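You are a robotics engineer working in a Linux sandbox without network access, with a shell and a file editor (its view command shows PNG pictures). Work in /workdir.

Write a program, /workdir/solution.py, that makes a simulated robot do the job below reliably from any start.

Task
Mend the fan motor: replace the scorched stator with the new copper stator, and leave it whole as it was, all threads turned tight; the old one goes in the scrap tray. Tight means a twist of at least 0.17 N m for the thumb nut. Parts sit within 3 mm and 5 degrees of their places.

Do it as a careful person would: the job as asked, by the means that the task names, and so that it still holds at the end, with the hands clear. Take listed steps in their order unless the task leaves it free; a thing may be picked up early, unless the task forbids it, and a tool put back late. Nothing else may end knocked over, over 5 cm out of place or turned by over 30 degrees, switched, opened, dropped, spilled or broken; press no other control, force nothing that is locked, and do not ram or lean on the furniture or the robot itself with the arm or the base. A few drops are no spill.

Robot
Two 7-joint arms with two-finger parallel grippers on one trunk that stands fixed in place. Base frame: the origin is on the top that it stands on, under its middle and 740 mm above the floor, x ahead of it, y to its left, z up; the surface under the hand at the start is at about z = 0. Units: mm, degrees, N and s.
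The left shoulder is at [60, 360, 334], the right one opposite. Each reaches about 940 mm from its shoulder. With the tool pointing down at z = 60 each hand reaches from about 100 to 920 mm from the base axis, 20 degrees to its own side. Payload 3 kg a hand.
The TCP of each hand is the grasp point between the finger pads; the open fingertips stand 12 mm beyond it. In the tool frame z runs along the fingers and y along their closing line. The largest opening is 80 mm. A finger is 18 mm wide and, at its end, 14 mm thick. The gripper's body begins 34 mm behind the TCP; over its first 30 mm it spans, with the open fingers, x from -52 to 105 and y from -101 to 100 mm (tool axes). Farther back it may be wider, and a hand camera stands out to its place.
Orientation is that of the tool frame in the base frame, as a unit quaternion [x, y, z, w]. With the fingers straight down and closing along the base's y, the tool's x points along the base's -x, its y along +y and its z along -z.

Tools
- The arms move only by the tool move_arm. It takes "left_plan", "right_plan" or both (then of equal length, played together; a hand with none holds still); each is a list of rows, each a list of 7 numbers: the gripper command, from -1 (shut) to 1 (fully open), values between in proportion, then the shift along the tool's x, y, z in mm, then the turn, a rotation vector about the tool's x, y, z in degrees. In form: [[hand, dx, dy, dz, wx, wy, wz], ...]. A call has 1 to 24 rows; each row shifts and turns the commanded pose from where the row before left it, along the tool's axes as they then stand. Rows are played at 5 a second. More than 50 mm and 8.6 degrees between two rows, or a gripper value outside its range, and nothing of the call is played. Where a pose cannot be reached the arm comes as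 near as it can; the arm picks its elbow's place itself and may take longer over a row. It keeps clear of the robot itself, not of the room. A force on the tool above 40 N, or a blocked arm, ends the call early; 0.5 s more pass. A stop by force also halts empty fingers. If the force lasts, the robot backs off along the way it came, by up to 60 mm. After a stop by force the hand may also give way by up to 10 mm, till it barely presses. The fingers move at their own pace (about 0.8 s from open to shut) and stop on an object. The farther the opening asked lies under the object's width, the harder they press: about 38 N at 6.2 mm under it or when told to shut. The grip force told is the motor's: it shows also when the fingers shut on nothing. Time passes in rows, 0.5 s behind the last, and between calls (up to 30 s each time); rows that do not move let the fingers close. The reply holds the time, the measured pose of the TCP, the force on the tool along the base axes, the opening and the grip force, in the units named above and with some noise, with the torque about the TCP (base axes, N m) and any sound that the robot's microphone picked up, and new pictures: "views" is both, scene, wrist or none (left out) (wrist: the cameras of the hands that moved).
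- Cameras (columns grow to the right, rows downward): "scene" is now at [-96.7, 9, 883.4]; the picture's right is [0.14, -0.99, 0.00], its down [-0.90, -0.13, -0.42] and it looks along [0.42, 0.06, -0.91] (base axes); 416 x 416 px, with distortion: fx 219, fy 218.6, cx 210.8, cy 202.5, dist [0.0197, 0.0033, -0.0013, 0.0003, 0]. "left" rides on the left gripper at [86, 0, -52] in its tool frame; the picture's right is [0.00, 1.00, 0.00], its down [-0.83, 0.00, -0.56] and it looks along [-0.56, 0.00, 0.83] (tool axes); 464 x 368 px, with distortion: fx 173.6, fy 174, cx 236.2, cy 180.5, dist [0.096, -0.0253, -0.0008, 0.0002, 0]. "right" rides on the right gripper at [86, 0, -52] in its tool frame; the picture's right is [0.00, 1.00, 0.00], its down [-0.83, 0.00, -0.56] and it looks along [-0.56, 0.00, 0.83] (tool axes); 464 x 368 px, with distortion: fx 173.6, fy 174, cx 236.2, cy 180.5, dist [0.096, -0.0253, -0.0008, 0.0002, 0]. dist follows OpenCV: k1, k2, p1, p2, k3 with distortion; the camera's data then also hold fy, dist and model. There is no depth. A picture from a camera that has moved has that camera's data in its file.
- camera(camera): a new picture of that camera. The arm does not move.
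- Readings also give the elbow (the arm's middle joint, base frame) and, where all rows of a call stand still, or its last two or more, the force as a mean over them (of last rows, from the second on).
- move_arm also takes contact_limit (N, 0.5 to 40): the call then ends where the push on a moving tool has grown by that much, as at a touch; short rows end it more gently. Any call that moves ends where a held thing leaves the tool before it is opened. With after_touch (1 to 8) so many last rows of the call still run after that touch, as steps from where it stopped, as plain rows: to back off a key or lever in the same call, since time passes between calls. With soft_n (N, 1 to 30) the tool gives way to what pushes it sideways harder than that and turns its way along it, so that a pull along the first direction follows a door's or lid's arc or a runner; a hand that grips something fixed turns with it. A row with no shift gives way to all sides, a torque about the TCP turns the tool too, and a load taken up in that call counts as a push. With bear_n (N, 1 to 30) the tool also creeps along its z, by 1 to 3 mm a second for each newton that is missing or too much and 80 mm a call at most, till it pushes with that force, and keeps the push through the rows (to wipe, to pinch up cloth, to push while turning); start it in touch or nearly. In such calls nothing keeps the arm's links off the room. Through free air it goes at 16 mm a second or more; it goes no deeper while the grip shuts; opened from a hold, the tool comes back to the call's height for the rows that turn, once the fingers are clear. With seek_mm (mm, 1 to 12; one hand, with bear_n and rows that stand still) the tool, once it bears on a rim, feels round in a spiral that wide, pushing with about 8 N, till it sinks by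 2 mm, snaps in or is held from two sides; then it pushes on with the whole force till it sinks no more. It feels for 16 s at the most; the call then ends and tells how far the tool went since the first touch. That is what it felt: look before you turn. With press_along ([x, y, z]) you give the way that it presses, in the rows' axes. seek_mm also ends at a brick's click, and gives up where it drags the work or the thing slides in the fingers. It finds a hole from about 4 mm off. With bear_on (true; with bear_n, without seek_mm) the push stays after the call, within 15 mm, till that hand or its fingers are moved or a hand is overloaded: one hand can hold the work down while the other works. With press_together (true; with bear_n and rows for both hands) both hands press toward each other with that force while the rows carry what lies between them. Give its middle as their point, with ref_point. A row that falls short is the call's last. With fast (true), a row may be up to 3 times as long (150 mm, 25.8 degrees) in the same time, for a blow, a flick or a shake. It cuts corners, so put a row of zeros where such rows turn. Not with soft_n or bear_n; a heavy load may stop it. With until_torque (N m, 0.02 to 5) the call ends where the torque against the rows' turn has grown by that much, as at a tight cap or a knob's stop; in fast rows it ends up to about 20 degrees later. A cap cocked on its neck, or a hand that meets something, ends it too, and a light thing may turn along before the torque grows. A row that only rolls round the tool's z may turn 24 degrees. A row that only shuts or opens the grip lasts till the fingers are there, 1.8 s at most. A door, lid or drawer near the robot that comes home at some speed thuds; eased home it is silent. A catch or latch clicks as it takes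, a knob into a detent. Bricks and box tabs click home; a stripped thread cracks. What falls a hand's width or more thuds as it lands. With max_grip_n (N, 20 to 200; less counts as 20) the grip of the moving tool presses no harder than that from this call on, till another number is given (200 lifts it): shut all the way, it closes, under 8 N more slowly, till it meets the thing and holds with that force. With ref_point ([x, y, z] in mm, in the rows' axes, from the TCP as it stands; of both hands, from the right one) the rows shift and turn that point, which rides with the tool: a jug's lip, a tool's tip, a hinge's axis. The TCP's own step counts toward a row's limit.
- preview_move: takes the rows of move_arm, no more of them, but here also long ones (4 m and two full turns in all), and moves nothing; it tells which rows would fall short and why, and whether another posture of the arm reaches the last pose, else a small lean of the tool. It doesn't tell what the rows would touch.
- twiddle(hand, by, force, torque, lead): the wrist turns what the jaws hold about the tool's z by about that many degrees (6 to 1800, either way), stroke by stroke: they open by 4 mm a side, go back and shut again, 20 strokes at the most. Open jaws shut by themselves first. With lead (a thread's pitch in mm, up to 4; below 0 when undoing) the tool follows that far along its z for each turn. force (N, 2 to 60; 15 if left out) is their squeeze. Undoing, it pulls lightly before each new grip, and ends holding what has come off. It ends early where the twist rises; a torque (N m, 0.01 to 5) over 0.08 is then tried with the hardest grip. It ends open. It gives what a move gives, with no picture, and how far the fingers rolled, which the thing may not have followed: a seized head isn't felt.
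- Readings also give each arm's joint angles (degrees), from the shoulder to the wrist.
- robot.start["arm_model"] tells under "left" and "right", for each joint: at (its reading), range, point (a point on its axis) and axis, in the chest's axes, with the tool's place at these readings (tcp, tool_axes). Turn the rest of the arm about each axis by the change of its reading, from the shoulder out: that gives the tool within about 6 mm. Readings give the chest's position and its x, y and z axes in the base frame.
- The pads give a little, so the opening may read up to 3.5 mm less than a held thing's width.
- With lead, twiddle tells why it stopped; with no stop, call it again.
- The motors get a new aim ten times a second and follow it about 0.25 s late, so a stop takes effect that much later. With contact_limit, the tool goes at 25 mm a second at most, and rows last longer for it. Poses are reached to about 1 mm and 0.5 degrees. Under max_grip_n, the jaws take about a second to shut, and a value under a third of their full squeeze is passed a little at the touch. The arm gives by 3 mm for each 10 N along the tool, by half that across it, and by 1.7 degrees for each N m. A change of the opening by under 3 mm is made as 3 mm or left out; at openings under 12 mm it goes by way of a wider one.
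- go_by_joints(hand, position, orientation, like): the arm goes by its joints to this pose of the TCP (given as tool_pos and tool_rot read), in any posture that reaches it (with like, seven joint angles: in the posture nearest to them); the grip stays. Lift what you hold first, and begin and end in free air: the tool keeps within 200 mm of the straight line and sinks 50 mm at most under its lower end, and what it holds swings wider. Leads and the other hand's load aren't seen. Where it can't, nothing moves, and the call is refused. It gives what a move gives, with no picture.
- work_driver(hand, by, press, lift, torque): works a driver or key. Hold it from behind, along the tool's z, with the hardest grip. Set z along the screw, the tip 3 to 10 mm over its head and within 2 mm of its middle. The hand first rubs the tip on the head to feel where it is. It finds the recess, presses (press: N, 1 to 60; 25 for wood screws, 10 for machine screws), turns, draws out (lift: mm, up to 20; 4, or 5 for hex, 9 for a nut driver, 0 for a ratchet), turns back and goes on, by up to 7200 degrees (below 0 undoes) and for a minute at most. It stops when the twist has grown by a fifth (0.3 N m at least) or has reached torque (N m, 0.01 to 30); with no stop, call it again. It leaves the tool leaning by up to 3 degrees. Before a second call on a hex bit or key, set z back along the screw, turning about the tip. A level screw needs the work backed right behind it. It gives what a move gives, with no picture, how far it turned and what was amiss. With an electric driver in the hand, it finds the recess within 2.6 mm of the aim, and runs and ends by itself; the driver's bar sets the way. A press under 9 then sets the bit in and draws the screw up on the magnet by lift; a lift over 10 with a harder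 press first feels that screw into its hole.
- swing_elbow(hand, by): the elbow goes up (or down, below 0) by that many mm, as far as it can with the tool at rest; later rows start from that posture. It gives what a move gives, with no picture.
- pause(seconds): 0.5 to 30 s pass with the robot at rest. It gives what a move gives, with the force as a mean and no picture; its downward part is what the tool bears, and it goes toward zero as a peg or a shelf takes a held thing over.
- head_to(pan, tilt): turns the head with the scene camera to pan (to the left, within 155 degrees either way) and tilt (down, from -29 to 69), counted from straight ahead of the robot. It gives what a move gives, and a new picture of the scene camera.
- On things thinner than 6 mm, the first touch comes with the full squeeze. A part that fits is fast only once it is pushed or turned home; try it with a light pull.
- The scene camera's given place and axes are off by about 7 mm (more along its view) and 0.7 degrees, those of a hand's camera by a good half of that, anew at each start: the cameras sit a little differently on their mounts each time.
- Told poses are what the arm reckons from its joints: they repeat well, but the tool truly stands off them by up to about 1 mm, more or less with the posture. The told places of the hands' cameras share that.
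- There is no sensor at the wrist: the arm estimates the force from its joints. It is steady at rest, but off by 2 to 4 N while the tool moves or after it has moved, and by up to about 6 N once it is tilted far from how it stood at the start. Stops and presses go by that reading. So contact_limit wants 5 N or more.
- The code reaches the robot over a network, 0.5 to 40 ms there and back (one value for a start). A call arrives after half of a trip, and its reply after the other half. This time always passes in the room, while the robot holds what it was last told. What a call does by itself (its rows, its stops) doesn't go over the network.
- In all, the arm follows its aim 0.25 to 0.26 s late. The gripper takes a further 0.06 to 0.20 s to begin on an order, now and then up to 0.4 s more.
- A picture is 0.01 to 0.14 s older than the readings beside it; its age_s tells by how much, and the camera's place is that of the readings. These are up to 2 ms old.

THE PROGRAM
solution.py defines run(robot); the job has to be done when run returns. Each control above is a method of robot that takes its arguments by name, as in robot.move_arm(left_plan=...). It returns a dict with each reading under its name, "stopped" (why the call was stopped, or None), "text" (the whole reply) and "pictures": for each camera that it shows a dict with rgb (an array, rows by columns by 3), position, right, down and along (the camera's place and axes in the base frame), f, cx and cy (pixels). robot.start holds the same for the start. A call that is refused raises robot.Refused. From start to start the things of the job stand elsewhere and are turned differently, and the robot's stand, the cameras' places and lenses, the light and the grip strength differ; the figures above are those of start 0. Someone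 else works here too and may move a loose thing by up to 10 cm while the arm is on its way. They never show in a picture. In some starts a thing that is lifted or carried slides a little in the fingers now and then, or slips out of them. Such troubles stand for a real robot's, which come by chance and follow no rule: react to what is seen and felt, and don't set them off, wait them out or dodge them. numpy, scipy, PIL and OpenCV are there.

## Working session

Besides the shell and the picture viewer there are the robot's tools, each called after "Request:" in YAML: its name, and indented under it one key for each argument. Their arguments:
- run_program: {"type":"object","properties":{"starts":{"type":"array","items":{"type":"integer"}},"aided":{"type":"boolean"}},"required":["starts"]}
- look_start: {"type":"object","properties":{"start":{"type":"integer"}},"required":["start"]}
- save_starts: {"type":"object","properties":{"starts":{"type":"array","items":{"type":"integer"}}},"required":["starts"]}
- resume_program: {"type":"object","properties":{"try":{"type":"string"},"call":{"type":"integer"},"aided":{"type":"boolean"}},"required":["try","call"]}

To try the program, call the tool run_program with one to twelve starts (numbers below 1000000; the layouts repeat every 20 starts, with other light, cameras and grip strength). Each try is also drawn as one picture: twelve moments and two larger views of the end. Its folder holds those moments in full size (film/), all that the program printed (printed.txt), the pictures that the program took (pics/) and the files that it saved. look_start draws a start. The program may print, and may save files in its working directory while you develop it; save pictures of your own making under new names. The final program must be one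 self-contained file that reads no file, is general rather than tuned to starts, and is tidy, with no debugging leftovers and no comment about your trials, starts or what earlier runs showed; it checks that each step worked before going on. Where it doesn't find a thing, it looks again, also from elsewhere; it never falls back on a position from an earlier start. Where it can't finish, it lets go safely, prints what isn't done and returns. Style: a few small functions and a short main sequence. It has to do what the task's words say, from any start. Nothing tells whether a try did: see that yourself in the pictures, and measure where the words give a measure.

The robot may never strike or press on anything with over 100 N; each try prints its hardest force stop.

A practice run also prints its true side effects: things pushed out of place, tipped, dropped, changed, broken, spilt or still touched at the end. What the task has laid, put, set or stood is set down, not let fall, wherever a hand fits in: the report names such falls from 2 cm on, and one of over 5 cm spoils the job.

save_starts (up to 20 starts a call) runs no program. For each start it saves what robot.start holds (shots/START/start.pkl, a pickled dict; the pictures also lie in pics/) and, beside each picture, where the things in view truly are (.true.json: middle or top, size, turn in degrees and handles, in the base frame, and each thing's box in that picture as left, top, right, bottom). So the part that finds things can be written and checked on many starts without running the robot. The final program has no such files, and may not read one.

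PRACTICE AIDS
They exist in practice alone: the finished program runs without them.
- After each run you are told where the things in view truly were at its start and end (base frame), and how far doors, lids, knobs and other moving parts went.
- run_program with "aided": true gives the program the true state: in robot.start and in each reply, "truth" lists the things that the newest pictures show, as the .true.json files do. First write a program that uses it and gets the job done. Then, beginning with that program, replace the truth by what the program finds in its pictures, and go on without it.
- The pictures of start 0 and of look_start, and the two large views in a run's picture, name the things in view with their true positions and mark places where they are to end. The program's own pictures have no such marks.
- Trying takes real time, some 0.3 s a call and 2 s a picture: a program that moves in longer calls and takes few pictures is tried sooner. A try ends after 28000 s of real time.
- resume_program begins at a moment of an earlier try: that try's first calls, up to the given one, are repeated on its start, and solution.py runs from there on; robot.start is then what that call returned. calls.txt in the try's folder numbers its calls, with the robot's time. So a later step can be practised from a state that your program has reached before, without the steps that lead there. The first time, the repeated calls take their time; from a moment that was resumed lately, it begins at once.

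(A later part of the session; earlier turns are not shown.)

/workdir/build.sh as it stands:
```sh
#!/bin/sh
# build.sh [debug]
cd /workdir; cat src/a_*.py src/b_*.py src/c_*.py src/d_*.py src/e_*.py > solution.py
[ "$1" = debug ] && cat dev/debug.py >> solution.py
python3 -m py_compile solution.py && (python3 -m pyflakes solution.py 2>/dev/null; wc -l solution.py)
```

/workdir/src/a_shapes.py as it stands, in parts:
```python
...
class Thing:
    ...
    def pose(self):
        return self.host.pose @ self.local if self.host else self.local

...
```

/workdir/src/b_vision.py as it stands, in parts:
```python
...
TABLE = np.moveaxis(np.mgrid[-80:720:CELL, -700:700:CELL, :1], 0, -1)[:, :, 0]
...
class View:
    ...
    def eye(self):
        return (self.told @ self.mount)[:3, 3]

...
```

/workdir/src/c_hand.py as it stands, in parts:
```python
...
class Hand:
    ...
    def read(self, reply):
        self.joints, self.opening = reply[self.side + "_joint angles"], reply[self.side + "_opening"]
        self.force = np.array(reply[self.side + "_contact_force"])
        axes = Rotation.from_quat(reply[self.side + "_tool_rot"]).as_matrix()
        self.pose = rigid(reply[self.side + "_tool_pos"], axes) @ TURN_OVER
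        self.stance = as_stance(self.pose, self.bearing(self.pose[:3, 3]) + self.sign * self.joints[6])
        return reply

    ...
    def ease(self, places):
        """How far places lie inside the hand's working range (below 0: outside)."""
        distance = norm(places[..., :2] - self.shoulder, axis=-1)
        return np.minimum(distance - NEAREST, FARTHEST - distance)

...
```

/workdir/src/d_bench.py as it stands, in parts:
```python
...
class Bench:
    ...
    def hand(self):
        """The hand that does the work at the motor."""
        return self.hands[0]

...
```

```bash
cd /workdir && cat src/b_vision.py src/c_hand.py
```

```text
# ------------------------------------------------------------------ seeing

Sighting = namedtuple("Sighting", "view points pixels normals weights")
STANDING = (20, 20, 0.7, 0.01, 0.01, 20)  # how far a thing on the table may be off: shifts, then turns
LOOSE = (20, 20, 6, 1, 1, 20)
MOUNT = (3, 3, 6, 0.5, 0.5, 0.5)
FIXED = (1e-4,) * 6
CELL = 4.0
TABLE = np.moveaxis(np.mgrid[-80:720:CELL, -700:700:CELL, :1], 0, -1)[:, :, 0]
# The least and the most hue, saturation and brightness, with the table taken as a grey of brightness 1.
COLOURS = {"blue": ((190, 0.17, 0.3), (225, 1, 2)), "brass": ((36, 0.33, 0.3), (60, 1, 4)),
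           "copper": ((5, 0.17, 0.3), (27, 1, 4)), "tan": ((27, 0.28, 0.7), (44, 0.65, 4)),
           "red": ((-15, 0.4, 0.5), (5, 1, 4)), "pale": ((-60, 0, 1.2), (300, 0.2, 9)),
           "cream": ((25, 0.06, 0.85), (75, 0.25, 9)), "black": ((-60, 0, 0), (300, 1, 0.5))}


def sample(image, pixels, how=cv2.INTER_LINEAR):
    flat = pixels.reshape(-1, 2).astype(np.float32)
    values = cv2.remap(image, np.resize(flat, (len(flat) // 1024 + 1, 1024, 2)), None, how)
    return values.reshape(-1, *image.shape[2:])[:len(flat)].reshape(*pixels.shape[:-1], *image.shape[2:])


class View:
    """A picture with its camera; mount is how the camera truly sits, seen from where it is said to be."""

    def __init__(self, picture, mount=np.eye(4)):
        self.rgb = cv2.GaussianBlur(picture["rgb"].astype(np.float32), (0, 0), 0.6)
        self.told = rigid(picture["position"], np.c_[picture["right"], picture["down"], picture["along"]])
        self.mount = mount
        self.focal = np.array([picture["f"], picture.get("fy", picture["f"])])
        self.middle = np.array([picture["cx"], picture["cy"]])
        self.dist = picture.get("dist", np.zeros(5))
        self.free = np.pad(np.ones(np.subtract(self.rgb.shape[:2], 8), np.uint8), 4)
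        r, g, b = np.moveaxis(self.rgb, 2, 0)
        tones = np.dstack([(r + g + b) / 3, r - b, (r + b) / 2 - g])
        level = cv2.GaussianBlur(tones[..., 0], (0, 0), 4)[..., None] + 25
        self.du, self.dv = (cv2.Scharr(tones, -1, k, 1 - k) / 32 / level for k in (1, 0))
        uu, vv, uv = (self.du ** 2).sum(2), (self.dv ** 2).sum(2), (self.du * self.dv).sum(2)
        self.faint = max(0.015 ** 2, 4 * np.median(uu + vv))
        self.grain = np.dstack([uu - vv, 2 * uv]) / (uu + vv + self.faint)[..., None]

    @property
    def eye(self):
        return (self.told @ self.mount)[:3, 3]

    def project(self, points, mount_step=np.zeros(6)):
        seen = apply(inv(self.told @ self.mount @ nudge(mount_step)), points)
        x, y = np.moveaxis(seen[..., :2] / np.maximum(seen[..., 2:], 1.0), -1, 0)
        k1, k2, p1, p2, k3 = self.dist
        rr = np.minimum(x * x + y * y, 3.0)
        scale = 1 + rr * (k1 + rr * (k2 + rr * k3))
        u = x * scale + 2 * p1 * x * y + p2 * (rr + 2 * x * x)
        v = y * scale + 2 * p2 * x * y + p1 * (rr + 2 * y * y)
        return np.clip(np.stack([u, v], -1) * self.focal + self.middle, -9999, 9999)

    def hide(self, shape, pose, margin=2):
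        for prism in (prism for prism in shape if prism.sort != "hole"):
            rim = outline(prism, 5.0)[0]
            corners = np.vstack([np.c_[rim, np.full(len(rim), z)] for z in (prism.z0, prism.z1)])
            hull = cv2.convexHull(np.round(self.project(apply(pose, corners))).astype(np.int32))
            cv2.fillConvexPoly(self.free, hull, 0)
            cv2.polylines(self.free, [hull], True, 0, 2 * margin + 1)

    def hide_thing(self, thing, margin=2):
        for member in thing.members():
            self.hide(member.kind.shape, member.pose, margin)

    def from_above(self, height):
        """The colours (hue, saturation, brightness) that lie over the table's cells, and which are seen."""
        pixels = self.project(TABLE + (0, 0, height))
        rgb, seen = sample(self.rgb, pixels), sample(self.free, pixels, cv2.INTER_NEAREST) > 0
        middle = seen & (norm(TABLE - (260, 0, 0), axis=-1) < 330)
        tint = np.median(rgb[middle], axis=0) if middle.any() else np.float32(100)
        colours = cv2.cvtColor(rgb / tint, cv2.COLOR_RGB2HSV)
        colours[..., 0] = wrap(colours[..., 0] - 120) + 120
        return colours, seen

    def pixel_size(self, pose):
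        return norm(self.eye - pose[:3, 3]) / self.focal[0]

    def expect(self, thing, pose, spacing):
        """A thing's edge points (in its own frame), their pixels, and the edges' normals in the picture."""
        points, ways = thing.seen_edges(apply(inv(pose), self.eye), max(2.0, spacing * self.pixel_size(pose)))
        pixels = self.project(apply(pose, points))
        along = self.project(apply(pose, points + 0.1 * ways)) - pixels
        return points, pixels, along[:, ::-1] * (1, -1) / np.maximum(norm(along, axis=1, keepdims=True), 1e-9)

    def agreement(self, pixels, normals):
        """From 0 to 1: how well the picture has edges that run as expected."""
        doubled = np.c_[normals[:, 0] ** 2 - normals[:, 1] ** 2, 2 * normals[:, 0] * normals[:, 1]]
        free = sample(self.free, pixels, cv2.INTER_NEAREST)
        total = ((sample(self.grain, pixels) * doubled).sum(-1) * free).sum(-1)
        return total / np.maximum(free.sum(-1), max(0.4 * len(normals), 1))

    def sighting(self, thing, pose, reach):
        """For each edge point, the best edge in the picture within reach pixels."""
        points, pixels, normals = self.expect(thing, pose, 2.0)
        steps = np.arange(-reach - 0.5, reach + 0.6, 0.5)
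        line = pixels[:, None] + steps[:, None] * normals[:, None]
        slopes = [sample(slope, line, cv2.INTER_CUBIC) for slope in (self.du, self.dv)]
        strength = norm(slopes[0] * normals[:, None, :1] + slopes[1] * normals[:, None, 1:], axis=-1)
        peak = (strength[:, 1:-1] >= strength[:, :-2]) & (strength[:, 1:-1] > strength[:, 2:])
        best = 1 + (peak * np.sqrt(strength[:, 1:-1]) * np.exp(-0.5 * (steps[1:-1] / reach) ** 2)).argmax(1)
        before, top, after = (strength[np.arange(len(best)), best + k] for k in (-1, 0, 1))
        shift = steps[best] + np.clip(0.25 * (after - before) / np.maximum(2 * top - before - after, 1e-9), -1, 1)
        weights = peak.any(1) * top ** 2 / (top ** 2 + 0.04 ** 2) * sample(self.free, pixels, cv2.INTER_NEAREST)
        return Sighting(self, points, pixels + shift[:, None] * normals, normals, weights * 40 / max(weights.sum(), 40))


def solve(sightings, pose, pivot, slack, mount_slack=FIXED, tolerance=0.4):
    """The pose, moved about a pivot, and the step of the camera's mount that explain the sightings best."""
    def moved(steps):
        return pivot @ nudge(steps[:6]) @ inv(pivot) @ pose

    def misses(steps):
        return np.concatenate([((s.view.project(apply(moved(steps), s.points), steps[6:]) - s.pixels)
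                                * s.normals).sum(1) for s in sightings])

    steps, prior = np.zeros(12), (0.4 / np.r_[slack, mount_slack]) ** 2
    miss = misses(steps)
    slope = np.array([misses(0.01 * unit) - miss for unit in np.eye(12)]).T / 0.01
    for width in tolerance * np.array([30, 10, 3, 1.5, 1, 1, 1]):
        weights = np.concatenate([s.weights for s in sightings]) / (1 + (miss / width) ** 2)
        weighed = slope.T * weights
        steps = steps - np.linalg.solve(weighed @ slope + np.diag(prior), weighed @ miss + prior * steps)
        miss = misses(steps)
    return moved(steps), steps[6:]


def refine(view, thing, start, slack=STANDING, pivot=None):
    """The pose near start at which a thing's edges fit the picture, and how well they fit."""
    pivot, pose = frame(*start[:3, 3]) if pivot is None else pivot, start
    for reach in (3.0, 2.0, 1.2):
        pose = solve([view.sighting(thing, pose, reach)], start, pivot, slack, tolerance=0.3 * reach)[0]
    return pose, view.agreement(*view.expect(thing, pose, 2.0)[1:])


def search(view, thing, guess, reach, spread):
    """The pose that fits best within reach (along x, y and z) of the guess and a spread of yaw to either side."""
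    step = 1.5 * view.pixel_size(guess)
    shifts = step * np.mgrid[tuple(slice(-int(far / step), int(far / step) + 1) for far in reach)].reshape(3, -1).T
    yaw_step = np.degrees(1.5 * step / thing.radius)
    count, best = int(spread / yaw_step + 0.5), (-1.0, guess)
    for yaw in yaw_step * np.arange(-count, count + 1):
        pose = spun(guess, yaw)
        points, _, normals = view.expect(thing, pose, 4.0)
        scores = view.agreement(view.project(apply(pose, points) + shifts[:, None]), normals)
        if scores.max() > best[0]:
            best = scores.max(), frame(*shifts[scores.argmax()]) @ pose
    return best[1]


def kernel(radius):
    return cv2.getStructuringElement(cv2.MORPH_ELLIPSE, (2 * int(radius / CELL + 0.5) + 1,) * 2)


def patches(view, thing):
    """The middles of the patches that have a thing's colour and about its size."""
    top = apply(thing.kind.rests[0], skin(thing.kind.shape))[:, 2].max()
    colours, seen = view.from_above(20.0 if thing.kind is BASE else top / 2)
    mask = cv2.inRange(colours, *np.float64(COLOURS[thing.kind.colour])) & seen
    mask = cv2.morphologyEx(mask, cv2.MORPH_CLOSE, kernel(min(0.4 * thing.radius, 25)))
    _, _, stats, middles = cv2.connectedComponentsWithStats(mask)
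    share = stats[:, cv2.CC_STAT_AREA] * CELL ** 2 / thing.radius ** 2
    return [TABLE[0, 0] + (CELL * row, CELL * column, 0)
            for (column, row), size in zip(middles[1:], share[1:]) if 0.12 < size < 9]


def detect(view, thing, near):
    """The poses on the table in which a picture may show a thing, and how well each fits; the likeliest first."""
    colours, seen = view.from_above(10.0)
    reach, found = 8 + min(0.6 * thing.radius, 70), []
    for middle in sorted(patches(view, thing), key=lambda middle: norm(middle[:2] - near))[:6]:
        for rest in thing.kind.rests:
            spread = 40 if thing.kind is LEAFLET else thing.kind.period / 2 if rest is thing.kind.rests[0] else 180
            pose, fit = refine(view, thing, search(view, thing, frame(*middle) @ rest, (reach, reach, 0), spread))
            around = np.abs(norm(TABLE[..., :2] - pose[:2, 3], axis=-1) - thing.radius - 25) < 12
            crowded = (seen & (colours[..., 1] > 0.3))[around].mean() if around.any() else 1.0
            found.append((fit - crowded - norm(pose[:2, 3] - near) / 1500, pose, fit))
    return [(pose, fit) for _, pose, fit in sorted(found, key=lambda entry: -entry[0])]


# ------------------------------------------------------------------ the hands

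TURN_OVER = np.diag([-1.0, 1.0, -1.0, 1.0])  # from a hand's frame to the robot's tool frame, and back
PALM = (Prism(62, 202, 15, 34, 110), Prism(24, 70, 2, 44, 110, 40), Prism(76, 50, 3, 34, 80, -67))
PALM_ROW = 318  # from this row on, a hand's picture shows its own body
NEAREST, FARTHEST = 295.0, 810.0  # where an upright hand works well, counted from its shoulder
ROLL = 145.0  # how far a wrist may roll to either side
TOUCH = 7.0


def fingers(opening):
    half = round(opening / 2)
    return tuple(prism for side in (-1, 1) for prism in (Prism(18, 15, 1, -12, 6, 0, side * (half + 7.5)),
                                                         Prism(22, 28, 1, 6, 34, 0, side * (half + 19))))


class Hand:
    """One arm: where it is, what it holds, and its plain moves."""

    def __init__(self, robot, side):
        self.robot, self.side, self.sign = robot, side, 1 if side == "left" else -1
        self.shoulder = np.array([60.0, 360.0 * self.sign])
        self.riders, self.mount, self.calibrated = [], np.eye(4), False
        self.read(robot.start)
        self.aim, self.jaws = self.stance, self.opening

    def read(self, reply):
        self.joints, self.opening = reply[self.side + "_joint angles"], reply[self.side + "_opening"]
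        self.force = np.array(reply[self.side + "_contact_force"])
        axes = Rotation.from_quat(reply[self.side + "_tool_rot"]).as_matrix()
        self.pose = rigid(reply[self.side + "_tool_pos"], axes) @ TURN_OVER
        self.stance = as_stance(self.pose, self.bearing(self.pose[:3, 3]) + self.sign * self.joints[6])
        return reply

    def bearing(self, place):
        return np.degrees(np.arctan2(place[1] - self.shoulder[1], place[0] - self.shoulder[0]))

    def easy_yaw(self, place):
        """The yaw at which the wrist is in the middle of its range."""
        return self.bearing(place) - 45 * self.sign

    def ease(self, places):
        """How far places lie inside the hand's working range (below 0: outside)."""
        distance = norm(places[..., :2] - self.shoulder, axis=-1)
        return np.minimum(distance - NEAREST, FARTHEST - distance)

    def skin(self, opening):
        held = [apply(part.local, skin(part.kind.shape)) for part in self.riders]
        return np.vstack([skin(PALM, 6.0), skin(fingers(opening)), *held])

    def play(self, rows, aim, **options):
        """Plays rows that end at aim, and makes sure that what was held is still there."""
        plan = [[self.jaws / 40 - 1, *map(float, row)] for row in rows]
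        reply = self.read(self.robot.move_arm(**{self.side + "_plan": plan}, **options))
        if reply["stopped"] or "bear_n" in options or np.abs(self.stance - aim).max() > 5:
            self.aim = self.stance
        else:  # the arm sticks a little about its aim, so a reading in free air counts only in part
            self.aim = aim + 0.25 * (self.stance - aim) * bool(self.jaws or self.riders)
        for part in self.riders:
            if self.jaws == 0 and self.opening < part.kind.width - 4.5:
                part.rest_on(None, part.grounded(part.pose))
                raise Setback(f"the {part.name} slipped out of the fingers")
        return reply

    def go(self, *stances, step=45.0, **options):
        """Goes straight from stance to stance; tells whether a touch or twist that was asked for ended it."""
        path = [self.aim]
        for stance in stances:
            change = stance - path[-1]
            only_rolls = norm(change[:3]) < 3 and np.abs(change[4:]).max() < 1
            count = int(max(norm(change[:3]) / step, norm(change[3:]) / (24 if only_rolls else 8))) + 1
            path += list(np.linspace(path[-1], stance, count + 1)[1:])
        poses = [frame(*stance) @ TURN_OVER for stance in path]
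        rows = [as_step(inv(before) @ after) for before, after in zip(poses, poses[1:])]
        for first in range(0, len(rows), 24):
            stopped = self.play(rows[first:first + 24], path[min(first + 24, len(rows))], **options)["stopped"]
            if stopped and ("contact_limit" in options or "until_torque" in options):
                return True
            if stopped:
                raise Setback(f"the {self.side} hand was stopped: {stopped}")
        if np.abs(self.stance - path[-1]).max() > 5 and "bear_n" not in options:
            raise Setback(f"the {self.side} hand fell short of {path[-1].round()}")
        return False

    def feel(self, stance, step=2.0):
        """Goes gently towards a stance; tells whether something is in the way, felt twice over."""
        return all(self.go(stance, step=step, contact_limit=TOUCH) for _ in range(2))

    def grip(self, opening, **options):
        if opening != self.jaws:
            self.jaws = opening
            self.play([np.zeros(6)], self.aim, **options)

    def view(self):
        """A new picture of the hand's camera, with the hand's own parts masked."""
        view = View(self.play([np.zeros(6)], self.aim, views="wrist")["pictures"][self.side], self.mount)
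        view.free[PALM_ROW:] = 0
        view.hide(fingers(self.opening), self.pose, 1)
        return view

    def plain_posture(self, stance):
        """The joint angles for an upright stance with the elbow straight above the forearm."""
        out, up = norm(stance[:2] - self.shoulder) - 88, stance[2] - 127
        upper, fore, span = 326.6, 392.8, np.clip(np.hypot(out, up), 213, 715)
        lean = np.degrees(np.arctan2(out, up) - np.arccos((upper ** 2 + span ** 2 - fore ** 2) / (2 * upper * span)))
        bend = np.degrees(np.arccos((span ** 2 - upper ** 2 - fore ** 2) / (2 * upper * fore)))
        bearing = self.bearing(stance)
        return np.array([-self.sign * bearing, lean - 14.6, 0, bend + 26.7, 0, 167.9 - lean - bend,
                         self.sign * (stance[3] - bearing)])

    def untwist(self, stance):
        """Goes by the joints to a stance high in free air, and ends in the plain posture."""
        orientation = Rotation.from_matrix((frame(*stance) @ TURN_OVER)[:3, :3]).as_quat()
        self.read(self.robot.go_by_joints(hand=self.side, position=stance[:3].tolist(),
                                          orientation=orientation.tolist(), like=self.plain_posture(stance).tolist()))
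        self.aim = self.stance
```

```bash
cd /workdir && cat src/d_bench.py src/e_job.py
```

```text
# ------------------------------------------------------------------ the bench: what is where, and the ways round it

MIDDLE = np.array([270.0, 0.0])
ROBOT = (Prism(120, 60, 5, 0, 110, 20), Prism(64, 60, 5, 0, 900), disc(140, 0, 12),
         disc(170, 0, 900, 60, 360), disc(170, 0, 900, 60, -360))
HEAD_POSES = ((0, 65), (35, 62), (-35, 62))
SEEN = 0.33  # the least agreement of edges at which a thing counts as seen


def cells(points):
    index = np.round((points[..., :2] - TABLE[0, 0, :2]) / CELL).astype(int)
    return tuple(np.moveaxis(np.clip(index, 0, np.subtract(TABLE.shape[:2], 1)), -1, 0))


class Bench:
    def __init__(self, robot):
        self.robot, self.hands = robot, [Hand(robot, "right"), Hand(robot, "left")]
        self.leaflet, self.tray = Thing("leaflet", LEAFLET), Thing("scrap tray", TRAY)
        self.motor, self.block = Thing("motor", BASE), Thing("rotor block", BLOCK)
        self.new = Thing("new stator", STATOR)
        self.old = Thing("scorched stator", SCORCHED, self.motor, frame(z=27))
        self.rotor = Thing("rotor", ROTOR, self.motor, frame(z=18))
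        self.bracket = Thing("bracket", BRACKET, self.motor, frame(z=58.3))
        self.nuts = [Thing("thumb nut", NUT, self.motor, frame(x, 0, 94.2)) for x in STUDS]
        self.things = [self.leaflet, self.tray, self.motor, self.block, self.new, self.old, self.rotor,
                       self.bracket, *self.nuts]
        self.fixed = np.zeros(TABLE.shape[:2], np.float32)
        np.maximum.at(self.fixed, cells(skin(ROBOT)), skin(ROBOT)[:, 2])

    @property
    def hand(self):
        """The hand that does the work at the motor."""
        return self.hands[0]

    def standing(self, but=None):
        return [thing for thing in self.things if not thing.host and thing is not but]

    def heights(self, but=None):
        """How high things reach over each of the table's cells."""
        points = np.vstack([thing.skin() for thing in self.standing(but)])
        heights = self.fixed.copy()
        np.maximum.at(heights, cells(points), points[:, 2])
        return heights

    def view(self, hand, thing):
        """A hand's picture in which all that may stand before a thing is masked."""
        view = hand.view()
        for other in self.standing(thing) + hand.riders:
            if other is not thing and norm(other.pose[:2, 3] - view.eye[:2]) < norm(thing.pose[:2, 3] - view.eye[:2]):
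                view.hide_thing(other)
            elif other is not thing and other in hand.riders:
                view.hide_thing(other)
        return view


def headroom(heights, points, stances):
    """How far a hand's points stay above the heights, at the worst of the stances."""
    placed = np.vstack([apply(frame(*stance), points) for stance in stances])
    return (placed[:, 2] - heights[cells(placed)]).min()


def clearances(bench, hand, stances, opening, but):
    """How much room a hand has to all sides at each of the stances."""
    heights, points, room = bench.heights(but), hand.skin(opening), np.zeros(len(stances))
    for margin in (4, 8, 16, 24, 36):
        widened = cv2.dilate(heights, kernel(margin))
        widened[widened < 1] = -5
        room[[headroom(widened, points, [stance]) > 0 for stance in stances]] = margin
    return room


def choose(bench, hand, poses, opening, but):
    """Of the hand's poses that would do, the index and stance of the one with most room and least turning."""
    stances = [as_stance(pose, hand.easy_yaw(pose[:3, 3])) for pose in poses]
    rolls = np.array([abs(stance[3] - hand.easy_yaw(stance)) for stance in stances])
    turns = np.array([abs(stance[3] - hand.aim[3]) for stance in stances])
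    room = clearances(bench, hand, stances, opening, but)
    merit = np.where((room > 0) & (rolls < ROLL), room - 0.02 * turns - 0.1 * np.maximum(rolls - 90, 0), -np.inf)
    if merit.max() == -np.inf:
        raise Setback(f"the {hand.side} hand has no room at {stances[0][:2].round()}")
    return merit.argmax(), stances[merit.argmax()]


def travel(bench, hand, goal):
    """Rises, crosses as low as the things on the way allow, and comes down to the goal."""
    heights, points = cv2.dilate(bench.heights(), kernel(12)), hand.skin(hand.jaws or hand.opening)
    ends = np.array([hand.aim, goal])
    ends[:, 2] = ends[:, 2].max()
    ways = []
    for bend in (0, 70, 140):
        corners = np.array([ends[0], ends.mean(0) + (bend, 0, 0, 0, 0, 0), ends[1]])
        count = 2 + int(np.abs(ends[1] - ends[0]).max() / 20 + bend / 10)
        way = np.vstack([np.linspace(corners[0], corners[1], count), np.linspace(corners[1], corners[2], count)])
        lift = max(0.0, 10 - headroom(heights, points, way))
        cramped = hand.ease(way).min() < min(hand.ease(ends).min(), 0) - 5
        ways.append((lift + 0.3 * bend + 200 * cramped, raised(corners, lift)))
    corners = min(ways, key=lambda way: way[0])[1]
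    if corners[0, 2] > max(ends[0, 2], 450):
        raise Setback(f"the {hand.side} hand has no free way to {goal[:2].round()}")
    hand.go(corners[0], step=20.0)
    hand.go(*corners[1:], goal, step=35.0)


def park(hand):
    """Draws a hand up and out to its own side, clear of the work and of the head's view."""
    rest = np.array([360.0, 520.0 * hand.sign, 540.0, 0, 0, 0])
    rest[3] = hand.easy_yaw(rest)
    if norm(hand.aim[:3] - rest[:3]) > 20:
        hand.go(np.r_[hand.aim[:2], max(hand.aim[2], 380.0), hand.aim[3:]])
        hand.go(rest)


def free_spot(bench, part, hands):
    """A place on the table, with room all round, that the hands reach."""
    heights = bench.heights(part)
    low, high = (CELL * cv2.distanceTransform(np.uint8(heights < top), cv2.DIST_L2, 5) for top in (1, 45))
    ease = np.min([hand.ease(TABLE) for hand in hands], axis=0)
    merit = (2 * np.minimum(low - part.radius, 55) + np.minimum(high, 135) + np.minimum(5 * ease, ease / 2 + 20).clip(None, 85)
             - 0.15 * norm(TABLE[..., :2] - bench.motor.pose[:2, 3], axis=-1))
    merit[(TABLE[..., 0] < 90) | (TABLE[..., 0] > 500)] = -np.inf
    return frame(*TABLE[np.unravel_index(merit.argmax(), merit.shape)])


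# ------------------------------------------------------------------ finding things

def head_view(bench, pan, tilt):
    return View(bench.robot.head_to(pan=pan, tilt=tilt)["pictures"]["scene"])


def survey(bench):
    """Finds the things on the table with the head's camera, and notes what else stands there."""
    for hand in bench.hands:
        park(hand)
    missing = bench.standing()
    for pan, tilt in HEAD_POSES:
        view = head_view(bench, pan, tilt)
        for thing in bench.standing():
            found = [pose for pose, fit in detect(view, thing, MIDDLE) if fit > SEEN] if thing in missing else []
            if found:
                thing.local = found[0]
                missing.remove(thing)
            if thing not in missing:
                view.hide_thing(thing)
        if not missing:
            colours, seen = view.from_above(20.0)
            clutter = cv2.morphologyEx(np.uint8(seen & (colours[..., 1] > 0.35)), cv2.MORPH_OPEN, kernel(4))
            bench.fixed = np.maximum(bench.fixed, np.float32(40) * clutter)
            bench.hands.sort(key=lambda hand: -min(hand.ease(t.pose[:3, 3]) for t in (bench.motor, bench.block)))
            return
    raise Setback("I do not see the " + " or the ".join(thing.name for thing in missing))


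def spot(view, thing, slack=STANDING):
    """Looks for a thing where it was and then round there; tells whether it was seen."""
    found = []
    for reach, spread in ((6, 2), (40, 16)):
        guess = search(view, thing, thing.grounded(thing.pose), (reach, reach, 0), spread * bool(thing.kind.period))
        found.append(refine(view, thing, guess, slack))
        if found[-1][1] > 0.5 and norm((found[-1][0] - thing.pose)[:2, 3]) < 4:
            break
    pose, fit = max(found, key=lambda entry: entry[1])
    if fit > SEEN:
        thing.local = pose
    return fit > SEEN


def overlooks(bench, hand, thing, wishes):
    """Those stances above a thing (a roll from the easy yaw, and a shift in the hand's frame) that have room."""
    place = np.r_[thing.pose[:2, 3], max(thing.skin()[:, 2].max(), 90.0)]
    stances = [as_stance(frame(*place, hand.easy_yaw(place) + roll) @ frame(*shift), hand.easy_yaw(place))
               for roll, *shift in wishes]
    room = clearances(bench, hand, stances, hand.opening, None)
    return [stance for stance, margin in zip(stances, room) if margin >= 8 and hand.ease(stance) > -30]


def calibrate(bench, hand, thing):
    """Learns how a hand's camera truly sits, from pictures of one thing taken from several sides."""
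    wishes = ((-120, 0, 0, 50), (-60, 0, -50, 70), (0, 60, 0, 45), (60, 0, 50, 70), (120, 0, 0, 50))
    views, sightings = [], []
    for stance in overlooks(bench, hand, thing, wishes):
        travel(bench, hand, stance)
        view = bench.view(hand, thing)
        if spot(view, thing, LOOSE):
            views.append(view)
            sightings.append(view.sighting(thing, thing.pose, 1.2))
            thing.local = thing.grounded(frame(*as_stance(thing.pose)[:4]))
    if len(views) < 3:
        raise Setback(f"the {hand.side} hand's camera does not show the {thing.name} well")
    for _ in range(2):
        start = thing.grounded(thing.pose)
        thing.local, step = solve(sightings, start, frame(*start[:3, 3]), STANDING, MOUNT)
        hand.mount = hand.mount @ nudge(step)
        for view in views:
            view.mount = hand.mount
        sightings = [view.sighting(thing, refine(view, thing, thing.pose, LOOSE)[0], 1.2) for view in views]
    hand.calibrated = True


def hunt(bench, hand, thing):
    """Looks for a thing that is not where it was: from above with the hand, then with the head."""
    near = thing.pose[:2, 3]
    for stance in overlooks(bench, hand, thing, ((0, 40, 0, 110), (-100, 40, 0, 110), (100, 40, 0, 110))):
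        travel(bench, hand, stance)
        if pick_out(bench, bench.view(hand, thing), thing, near):
            return
    park(hand)
    if not any(pick_out(bench, head_view(bench, *pose), thing, near) for pose in HEAD_POSES):
        raise Setback(f"I do not find the {thing.name}")


def pick_out(bench, view, thing, near):
    for other in bench.standing(thing):
        view.hide_thing(other, 0)
    found = [pose for pose, fit in detect(view, thing, near) if fit > SEEN + 0.1]
    if found:
        thing.local = found[0]
    return bool(found)


def look_at(bench, hand, thing):
    """Looks at a thing from where the hand is; tells whether it is still about where it was taken to be."""
    before = thing.pose
    if not spot(bench.view(hand, thing), thing):
        hand.feel(raised(hand.aim, 20), step=5.0)
        hunt(bench, hand, thing)
        return False
    change = as_step(inv(before) @ thing.pose)
    return norm(change[:3]) < 6 and norm(change[3:]) < 5


# ------------------------------------------------------------------ taking and putting

HELD = (2, 0.5, 5, 0.5, 4, 0.5)  # how far a held part may slide in the fingers
TRIES = 6


def turns(period):
    return [frame(yaw=yaw) for yaw in range(0, 360, period or 15)]


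def hover(bench, hand, stance, opening, least):
    """The stance above the given one at which the hand and its load are clear of all that stands below."""
    heights = cv2.dilate(bench.heights(), kernel(12))
    return raised(stance, max(least, 11 - headroom(heights, hand.skin(opening), [stance])))


def approach(bench, hand, part, grips, opening):
    """Brings the open fingers round a part in one of the grips, following it if it has been moved."""
    for _ in range(TRIES):
        index, stance = choose(bench, hand, [part.pose @ grip for grip in grips], opening, part.root)
        hand.grip(opening)
        travel(bench, hand, hover(bench, hand, stance, opening, 55))
        if not look_at(bench, hand, part.root):
            continue
        stance = as_stance(part.pose @ grips[index], stance[3])
        hand.go(raised(stance, 35))
        blocked = hand.feel(stance, step=4.0)
        if look_at(bench, hand, part.root) and not blocked:
            hand.go(as_stance(part.pose @ grips[index], stance[3]))
            return
        hand.feel(raised(hand.aim, 30), step=5.0)
    raise Setback(f"I cannot get at the {part.name}")


def seen_in_hand(view, hand, part):
    """A held part's pose in the hand's frame as a picture shows it, and how well that fits."""
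    pose, fit = refine(view, part, search(view, part, part.pose, (0, 0, 14), 0), HELD, hand.pose)
    return inv(hand.pose) @ pose, fit


def take_hold(hand, part):
    """Notes that the shut fingers hold a part, and how it looks there."""
    if abs(hand.opening - part.kind.width) > 3.5:
        hand.grip(80.0)
        raise Setback(f"the fingers did not close on the {part.name}")
    x, _, z, yaw, _, _ = as_stance(inv(hand.pose) @ part.pose)
    part.rest_on(hand, frame(x, 0, z, yaw - wrap(yaw, 90) * bool(part.kind.period)))
    hand.seen = seen_in_hand(hand.view(), hand, part)[0]


def check_hold(hand, part):
    """Takes account of it if a part has slid in the fingers."""
    seen, fit = seen_in_hand(hand.view(), hand, part)
    slide = seen @ inv(hand.seen)
    if fit > SEEN and np.abs(as_step(slide)).max() > 1.5:
        part.local, hand.seen = slide @ part.local, seen


def take(bench, hand, part):
    if not hand.calibrated:
        calibrate(bench, hand, part.root)
    period = 180 if part.host is bench.motor and part.kind.period else part.kind.period
    approach(bench, hand, part, [turn @ part.kind.grip for turn in turns(period)], min(part.kind.width + 22.0, 80.0))
    hand.grip(0, max_grip_n=200)
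    take_hold(hand, part)
    lift_out(bench, hand)


def lift_out(bench, hand):
    hand.go(hover(bench, hand, hand.aim, hand.opening, 10), step=8.0)


def line_up(bench, hand, part, host, seats):
    """Holds a part right above one of its seats on a host; returns that seat and the hand's stance there."""
    def stance_at(seat):
        return (host.pose if host else np.eye(4)) @ seat @ inv(part.local)

    for _ in range(TRIES):
        index, stance = choose(bench, hand, [stance_at(seat) for seat in seats], hand.opening + 12, host)
        lookout = as_stance(frame(*stance) @ frame(35 * bool(host)), stance[3])
        if clearances(bench, hand, [raised(lookout, 40)], hand.opening, host)[0] < 8:
            lookout = stance
        lookout[2] = max(hover(bench, hand, place, hand.opening, 15)[2] for place in (lookout, stance))
        travel(bench, hand, lookout)
        if not host or look_at(bench, hand, host):
            check_hold(hand, part)
            stance = as_stance(stance_at(seats[index]), stance[3])
            hand.go(hover(bench, hand, stance, hand.opening, 15))
            return seats[index], stance
    raise Setback(f"I cannot bring the {part.name} to its place")


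def lower(hand, stance, seek):
    """Lowers a held part till it stands, feeling for its hole if it stops short; tells whether it is down."""
    hand.feel(raised(stance, -5))
    if seek and hand.stance[2] > stance[2] + 1.8:
        hand.play([np.zeros(6)] * 4, hand.aim, bear_n=10, seek_mm=4)
        hand.feel(np.r_[hand.aim[:2], stance[2] - 5, hand.aim[3:]])
    return hand.stance[2] < stance[2] + (1.8 if seek else 8)


def put(bench, hand, part, host, seats):
    for _ in range(3):
        seat, stance = line_up(bench, hand, part, host, seats)
        if lower(hand, stance, host in (bench.motor, bench.block)):
            break
        lift_out(bench, hand)
    else:
        raise Setback(f"the {part.name} does not go into its place")
    part.rest_on(host, seat)
    hand.grip(min(part.kind.width + 12.0, 80.0))
    hand.go(hover(bench, hand, hand.aim, hand.opening, 45), step=15.0)
    look_at(bench, hand, part.root)


def set_aside(bench, hand, part, hands):
    place = free_spot(bench, part, hands)
    put(bench, hand, part, None, [place @ turn for turn in turns(0)])


def fetch(bench, hand, part):
    """Gets a part into a hand, by way of the other hand and the table if it lies out of reach."""
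    other = bench.hands[hand is bench.hand]
    if part.host is hand:
        return
    if part.host is other or hand.ease(part.pose[:3, 3]) < min(0, other.ease(part.pose[:3, 3])):
        park(hand)
        if part.host is not other:
            take(bench, other, part)
        set_aside(bench, other, part, bench.hands)
    park(other)
    take(bench, hand, part)


def persist(step, *arguments):
    """Tries a step again after a setback."""
    for tries_left in reversed(range(TRIES)):
        try:
            return step(*arguments)
        except Setback as setback:
            if not tries_left:
                raise
            print(f"Trying again: {setback}.")


def stow(bench, part):
    fetch(bench, bench.hand, part)
    set_aside(bench, bench.hand, part, [bench.hand])


def fit(bench, part, host, height, period):
    fetch(bench, bench.hand, part)
    put(bench, bench.hand, part, host, [frame(z=height) @ turn for turn in turns(period)])


def scrap(bench, part):
    hand = bench.hands[bench.hand.ease(bench.tray.pose[:3, 3]) < 0]
    fetch(bench, hand, part)
    put(bench, hand, part, bench.tray, [frame(z=4) @ turn for turn in turns(0)])


# ------------------------------------------------------------------ the thumb nuts

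PITCH = 1.0
THREAD_TURNS = 6.6  # from the first catch of the thread to the seat
NUT_CLEAR = 34.0
TIGHT = 0.4  # N m; well above both the twist asked for and the noise of the reading


def stroke_range(bench, hand, place):
    """The lowest and highest yaw of the longest free roll of a hand at a place."""
    yaws = hand.easy_yaw(place) + np.arange(-ROLL + 5, ROLL - 4, 5)
    free = clearances(bench, hand, [np.r_[place, yaw, 0, 0] for yaw in yaws], NUT_CLEAR, bench.motor) >= 8
    runs = np.flatnonzero(np.diff(np.r_[0, free, 0])).reshape(-1, 2) - (0, 1)
    if not len(runs) or np.ptp(runs, axis=1).max() < 6:
        raise Setback("there is no room to turn the nut")
    low, high = yaws[runs[np.ptp(runs, axis=1).argmax()]]
    spare = max(0, high - low - 235) / 2
    return low + spare, high - spare


def screwed(stance, yaw):
    """The stance to which a nut's thread leads a hand that turns it to a yaw."""
    return stance + (0, 0, PITCH * (yaw - stance[3]) / 360, yaw - stance[3], 0, 0)


def grip_anew(hand, stance):
    hand.grip(NUT_CLEAR)
    hand.go(stance)
    hand.grip(0, max_grip_n=200)


def on_thread(hand):
    """Pulls lightly at the gripped nut and tells whether it is held."""
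    return hand.go(raised(hand.aim, 5), step=1.5, contact_limit=TOUCH)


def unscrew(bench, nut):
    hand = bench.hand
    if not hand.calibrated:
        calibrate(bench, hand, bench.motor)
    low, high = stroke_range(bench, hand, (nut.pose @ NUT.grip)[:3, 3])
    approach(bench, hand, nut, [frame(yaw=low - as_stance(nut.pose)[3]) @ NUT.grip], NUT_CLEAR + 6)
    begin = hand.aim
    for _ in range(int(2 * THREAD_TURNS * 360 / (high - low))):
        grip_anew(hand, begin)
        hand.go(screwed(begin, high))
        rise = PITCH * (high - low) / 360
        begin, nut.local = raised(begin, rise), frame(z=rise) @ nut.local
        if nut.local[2, 3] > 94.2 + THREAD_TURNS * PITCH and not on_thread(hand):
            nut.rest_on(None, hand.pose @ inv(NUT.grip))
            take_hold(hand, nut)
            return lift_out(bench, hand)
    hand.grip(NUT_CLEAR)
    raise Setback("the thumb nut does not come off")


def screw_on(bench, nut, stud):
    hand = bench.hand
    fetch(bench, hand, nut)
    tip = frame(stud, 0, 94.2 + THREAD_TURNS * PITCH)
    low, high = stroke_range(bench, hand, (bench.motor.pose @ tip @ NUT.grip)[:3, 3])
    seat = tip @ frame(yaw=high + as_stance(nut.local)[3] - as_stance(bench.motor.pose)[3])
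    stance = line_up(bench, hand, nut, bench.motor, [seat])[1]
    if not lower(hand, stance, False):
        lift_out(bench, hand)
        raise Setback("the thumb nut does not sit on its stud")
    hand.go(screwed(hand.aim, low), bear_n=4)
    turned = high - low
    nut.rest_on(bench.motor, tip)
    begin = as_stance(nut.pose @ NUT.grip)
    begin[3] = high
    stops = 0
    for _ in range(int(2 * THREAD_TURNS * 360 / (high - low))):
        grip_anew(hand, raised(begin, -PITCH * min(turned / 360, THREAD_TURNS)))
        stopped = hand.go(screwed(hand.aim, low), until_torque=TIGHT)
        turned += high - hand.stance[3]
        stops = stops + 1 if stopped else 0
        if stops == 2:
            break
    hand.grip(NUT_CLEAR)
    nut.local = frame(stud, 0, 94.2)
    hand.go(raised(hand.aim, 45), step=15.0)
    if stops < 2:
        raise Setback("the thumb nut does not get tight")


# ------------------------------------------------------------------ the job

def run(robot):
    bench = Bench(robot)
    motor, nuts = bench.motor, bench.nuts
    steps = [("find the things", survey),
             *((text, step, nut) for nut in nuts for text, step in (("undo a thumb nut", unscrew), ("put it down", stow))),
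             ("take the bracket off", stow, bench.bracket),
             ("stand the rotor in its block", fit, bench.rotor, bench.block, 2.0, 0),
             ("scrap the scorched stator", scrap, bench.old),
             ("fit the new stator", fit, bench.new, motor, 27.0, 180),
             ("fit the rotor", fit, bench.rotor, motor, 18.0, 0),
             ("fit the bracket", fit, bench.bracket, motor, 58.8, 180),
             *(("tighten a thumb nut", screw_on, nut, stud) for nut, stud in zip(nuts, STUDS))]
    for done, (text, step, *arguments) in enumerate(steps):
        try:
            persist(step, bench, *arguments)
        except Setback as setback:
            print(f"Giving up: {setback}. Not done: {'; '.join(step[0] for step in steps[done:])}.")
            break
    for hand in bench.hands:
        park(hand)
```

```bash
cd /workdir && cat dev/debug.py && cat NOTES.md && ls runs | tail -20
```

```text
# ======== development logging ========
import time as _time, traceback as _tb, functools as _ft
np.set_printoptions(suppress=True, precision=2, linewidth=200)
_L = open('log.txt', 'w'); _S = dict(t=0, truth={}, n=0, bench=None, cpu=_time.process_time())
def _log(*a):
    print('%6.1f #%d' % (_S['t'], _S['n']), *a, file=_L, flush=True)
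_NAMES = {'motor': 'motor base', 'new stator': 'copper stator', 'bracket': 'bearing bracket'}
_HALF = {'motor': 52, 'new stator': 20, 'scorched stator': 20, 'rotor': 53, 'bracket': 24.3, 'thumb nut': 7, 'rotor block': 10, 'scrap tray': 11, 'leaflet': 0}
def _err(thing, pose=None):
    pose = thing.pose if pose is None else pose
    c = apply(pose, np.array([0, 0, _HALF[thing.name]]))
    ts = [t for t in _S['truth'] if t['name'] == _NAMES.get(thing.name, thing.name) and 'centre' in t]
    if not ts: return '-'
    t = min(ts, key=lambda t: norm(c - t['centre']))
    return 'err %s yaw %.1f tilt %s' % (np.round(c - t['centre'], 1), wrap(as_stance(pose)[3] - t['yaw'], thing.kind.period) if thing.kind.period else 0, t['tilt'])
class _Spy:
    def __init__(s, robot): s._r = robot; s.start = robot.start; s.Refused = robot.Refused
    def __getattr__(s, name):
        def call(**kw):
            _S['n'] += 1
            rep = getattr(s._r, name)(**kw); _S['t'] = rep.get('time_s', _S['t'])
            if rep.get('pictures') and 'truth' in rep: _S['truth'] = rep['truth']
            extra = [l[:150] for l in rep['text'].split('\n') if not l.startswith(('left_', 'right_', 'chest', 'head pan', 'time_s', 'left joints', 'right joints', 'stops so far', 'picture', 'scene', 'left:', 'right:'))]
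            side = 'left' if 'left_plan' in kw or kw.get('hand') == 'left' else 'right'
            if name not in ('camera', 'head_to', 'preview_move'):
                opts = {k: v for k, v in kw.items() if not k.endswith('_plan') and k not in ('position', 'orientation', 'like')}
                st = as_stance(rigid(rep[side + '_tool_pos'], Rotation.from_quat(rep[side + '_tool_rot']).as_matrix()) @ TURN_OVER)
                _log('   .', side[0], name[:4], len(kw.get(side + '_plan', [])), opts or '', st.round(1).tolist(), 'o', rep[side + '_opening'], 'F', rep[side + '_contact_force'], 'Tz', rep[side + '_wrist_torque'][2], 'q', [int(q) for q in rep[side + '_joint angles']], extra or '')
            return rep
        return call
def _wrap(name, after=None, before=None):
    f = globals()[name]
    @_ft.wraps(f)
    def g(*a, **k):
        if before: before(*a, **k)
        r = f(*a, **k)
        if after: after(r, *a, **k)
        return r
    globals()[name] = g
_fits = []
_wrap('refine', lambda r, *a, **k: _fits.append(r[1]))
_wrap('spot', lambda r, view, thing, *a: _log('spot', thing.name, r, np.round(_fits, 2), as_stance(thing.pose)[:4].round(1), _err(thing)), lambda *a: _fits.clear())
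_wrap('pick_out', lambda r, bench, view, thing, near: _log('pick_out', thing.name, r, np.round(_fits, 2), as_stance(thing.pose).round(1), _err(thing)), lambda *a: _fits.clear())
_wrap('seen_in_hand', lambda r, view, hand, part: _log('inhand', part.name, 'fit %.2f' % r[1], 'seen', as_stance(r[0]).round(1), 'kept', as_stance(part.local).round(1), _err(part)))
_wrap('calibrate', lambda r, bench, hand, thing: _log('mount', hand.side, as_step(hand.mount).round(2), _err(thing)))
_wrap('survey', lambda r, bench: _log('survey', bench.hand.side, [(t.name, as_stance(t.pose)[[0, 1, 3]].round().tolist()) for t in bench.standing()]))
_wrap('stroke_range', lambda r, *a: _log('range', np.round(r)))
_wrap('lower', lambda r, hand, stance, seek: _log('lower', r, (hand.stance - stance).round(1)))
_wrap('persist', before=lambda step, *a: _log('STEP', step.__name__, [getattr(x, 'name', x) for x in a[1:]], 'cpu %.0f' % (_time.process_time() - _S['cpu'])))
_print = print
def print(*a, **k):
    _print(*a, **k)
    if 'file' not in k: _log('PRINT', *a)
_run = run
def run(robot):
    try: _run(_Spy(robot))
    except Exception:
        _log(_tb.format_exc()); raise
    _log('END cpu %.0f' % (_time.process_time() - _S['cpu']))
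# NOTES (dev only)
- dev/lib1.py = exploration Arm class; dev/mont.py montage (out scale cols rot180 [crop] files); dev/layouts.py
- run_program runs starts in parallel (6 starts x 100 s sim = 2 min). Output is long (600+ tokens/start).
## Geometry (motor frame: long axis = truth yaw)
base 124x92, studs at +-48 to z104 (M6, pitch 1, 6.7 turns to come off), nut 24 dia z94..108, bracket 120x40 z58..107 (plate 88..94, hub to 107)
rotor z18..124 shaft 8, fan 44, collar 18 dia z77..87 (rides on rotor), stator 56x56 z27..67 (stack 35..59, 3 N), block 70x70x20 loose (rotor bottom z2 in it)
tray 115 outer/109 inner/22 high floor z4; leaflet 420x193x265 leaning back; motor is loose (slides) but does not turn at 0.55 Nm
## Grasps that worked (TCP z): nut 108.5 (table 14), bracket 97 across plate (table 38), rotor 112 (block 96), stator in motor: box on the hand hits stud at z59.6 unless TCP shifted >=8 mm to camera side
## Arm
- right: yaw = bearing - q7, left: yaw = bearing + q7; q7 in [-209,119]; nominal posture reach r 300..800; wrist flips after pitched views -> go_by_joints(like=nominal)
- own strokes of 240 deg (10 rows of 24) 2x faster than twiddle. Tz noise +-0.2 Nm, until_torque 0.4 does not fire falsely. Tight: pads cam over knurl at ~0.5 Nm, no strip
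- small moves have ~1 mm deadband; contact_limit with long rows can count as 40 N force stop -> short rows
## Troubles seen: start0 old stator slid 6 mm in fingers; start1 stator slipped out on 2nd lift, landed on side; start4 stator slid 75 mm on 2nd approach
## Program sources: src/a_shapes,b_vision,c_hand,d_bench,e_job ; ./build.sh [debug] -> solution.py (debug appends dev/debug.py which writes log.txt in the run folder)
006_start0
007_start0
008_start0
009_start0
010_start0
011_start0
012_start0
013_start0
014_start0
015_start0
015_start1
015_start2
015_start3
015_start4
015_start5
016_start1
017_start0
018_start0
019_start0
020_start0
```

```bash
cd /workdir && python3 - <<'E'
import re
p='src/e_job.py'; s=open(p).read()
s=s.replace("hand = bench.hands[bench.hand.ease(bench.tray.pose[:3, 3]) < 0]","hand = bench.hands[int(bench.hand.ease(bench.tray.pose[:3, 3]) < 0)]")
open(p,'w').write(s)
p='src/d_bench.py'; s=open(p).read()
old=s[s.index("    merit = (2 * np.minimum(low"):s.index("    merit[(TABLE[..., 0] < 90)")]
new='''    merit = (3 * np.minimum(low - part.radius, 40) + 1.5 * np.minimum(high, 120) + np.minimum(6 * ease, np.minimum(ease / 2 + 20, 70))
             - 0.25 * norm(TABLE[..., :2] - bench.motor.pose[:2, 3], axis=-1))
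'''
s=s.replace(old,new)
open(p,'w').write(s)
p='src/c_hand.py'; s=open(p).read()
s=s.replace("self.riders, self.mount, self.calibrated = [], np.eye(4), False","self.riders, self.mount, self.calibrated, self.seen = [], np.eye(4), False, None")
open(p,'w').write(s)
E
./build.sh debug; cat dev/layouts.py; python3 dev/layouts.py 2>&1 | head -60
```

```text
1066 solution.py
import json, numpy as np
def layout(s):
    d=json.load(open(f'/workdir/shots/{s}/pics/000_scene.true.json'))
    o={}
    for t in d['things']:
        n={'motor base':'motor','copper stator':'stator','scrap':'tray','scrap tray':'tray','rotor block':'block','fan motor leaflet':'leaf','primary coil':'coil'}.get(t['name'])
        if n and not (n=='coil' and n in o): o[n]=(*t.get('centre',t.get('top'))[:2],t['yaw'])
    return o
if __name__=='__main__':
  for s in range(20):
    o=layout(s); line=f'{s:2d} '
    for n in('motor','stator','tray','block'):
        if n not in o: line+=f'{n} ?  '; continue
        x,y,w=o[n]
        line+=f'{n[:2]}({x:.0f},{y:.0f}) L{np.hypot(x-60,y-360):.0f} R{np.hypot(x-60,y+360):.0f} | '
    x,y,w=o['leaf']; n=np.array([np.cos(np.radians(w+90)),np.sin(np.radians(w+90))])
    line+=' leafgap '+' '.join('%d'%((np.array([x,y])-o[k][:2])@n-96.5) for k in('motor','stator','block') if k in o)
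    print(line)
 0 mo(255,141) L293 R538 | st(314,-30) L465 R416 | tr(290,-170) L578 R298 | bl(360,270) L313 R698 |  leafgap 195 107 114
 1 mo(325,-93) L525 R376 | st(164,-1) L376 R374 | tr(170,-135) L507 R250 | bl(310,270) L266 R678 |  leafgap 143 301 145
 2 mo(329,26) L429 R470 | st(203,-127) L508 R273 | tr(240,-270) L655 R201 | bl(310,170) L314 R586 |  leafgap 95 229 106
 3 mo(328,31) L424 R474 | st(190,109) L283 R487 | tr(112,-154) L517 R212 | bl(310,220) L287 R632 |  leafgap 108 247 129
 4 mo(350,82) L402 R529 | st(195,81) L310 R461 | tr(187,-114) L491 R277 | bl(360,270) L313 R698 |  leafgap 113 268 94
 5 mo(150,51) L322 R421 | st(298,-19) L448 R416 | tr(290,-170) L578 R298 | bl(360,270) L313 R698 |  leafgap 332 183 126
 6 mo(321,120) L355 R546 | st(328,-43) L484 R415 | tr(290,-170) L578 R298 | bl(360,270) L313 R698 |  leafgap 161 154 122
 7 mo(188,139) L255 R515 | st(295,-67) L487 R376 | tr(152,-163) L531 R217 | bl(360,170) L355 R609 |  leafgap 308 171 143
 8 mo(180,77) L307 R453 | st(393,-25) L509 R472 | tr(261,-87) L490 R339 | bl(360,270) L313 R698 |  leafgap 350 132 180
 9 mo(326,-10) L456 R440 | st(160,-42) L414 R333 | tr(240,-220) L607 R228 | bl(310,220) L287 R632 |  leafgap 132 296 160
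10 mo(166,67) L312 R440 | st(324,26) L426 R468 | tr(290,-170) L578 R298 | bl(360,270) L313 R698 |  leafgap 257 94 101
11 mo(310,105) L357 R528 | st(184,-38) L417 R345 | tr(153,123) L255 R492 | bl(310,320) L253 R724 |  leafgap 119 237 130
12 mo(357,27) L446 R488 | st(137,230) L151 R595 | tr(290,-170) L578 R298 | bl(360,270) L313 R698 |  leafgap 156 383 161
13 mo(247,115) L308 R510 | st(142,-125) L492 R249 | tr(296,-106) L522 R347 | bl(360,270) L313 R698 |  leafgap 212 365 70
14 mo(154,110) L267 R479 | st(295,-182) L591 R295 | tr(149,-122) L490 R254 | bl(360,170) L355 R609 |  leafgap 303 167 96
15 mo(200,91) L303 R472 | st(416,62) L464 R552 | tr(283,-85) L498 R354 | block ?   leafgap 287 69
16 mo(372,55) L436 R519 | st(136,179) L196 R544 | tr(186,35) L349 R415 | bl(360,270) L313 R698 |  leafgap 143 367 136
17 mo(317,25) L422 R463 | st(161,-116) L487 R264 | tr(290,-170) L578 R298 | bl(360,270) L313 R698 |  leafgap 155 293 142
18 mo(229,136) L281 R524 | st(417,77) L456 R564 | tr(290,-70) L488 R370 | bl(360,370) L300 R789 |  leafgap 266 73 156
19 mo(47,167) L193 R527 | st(144,1) L369 R371 | tr(240,-120) L513 R300 | bl(310,320) L253 R724 |  leafgap 357 266 89
```

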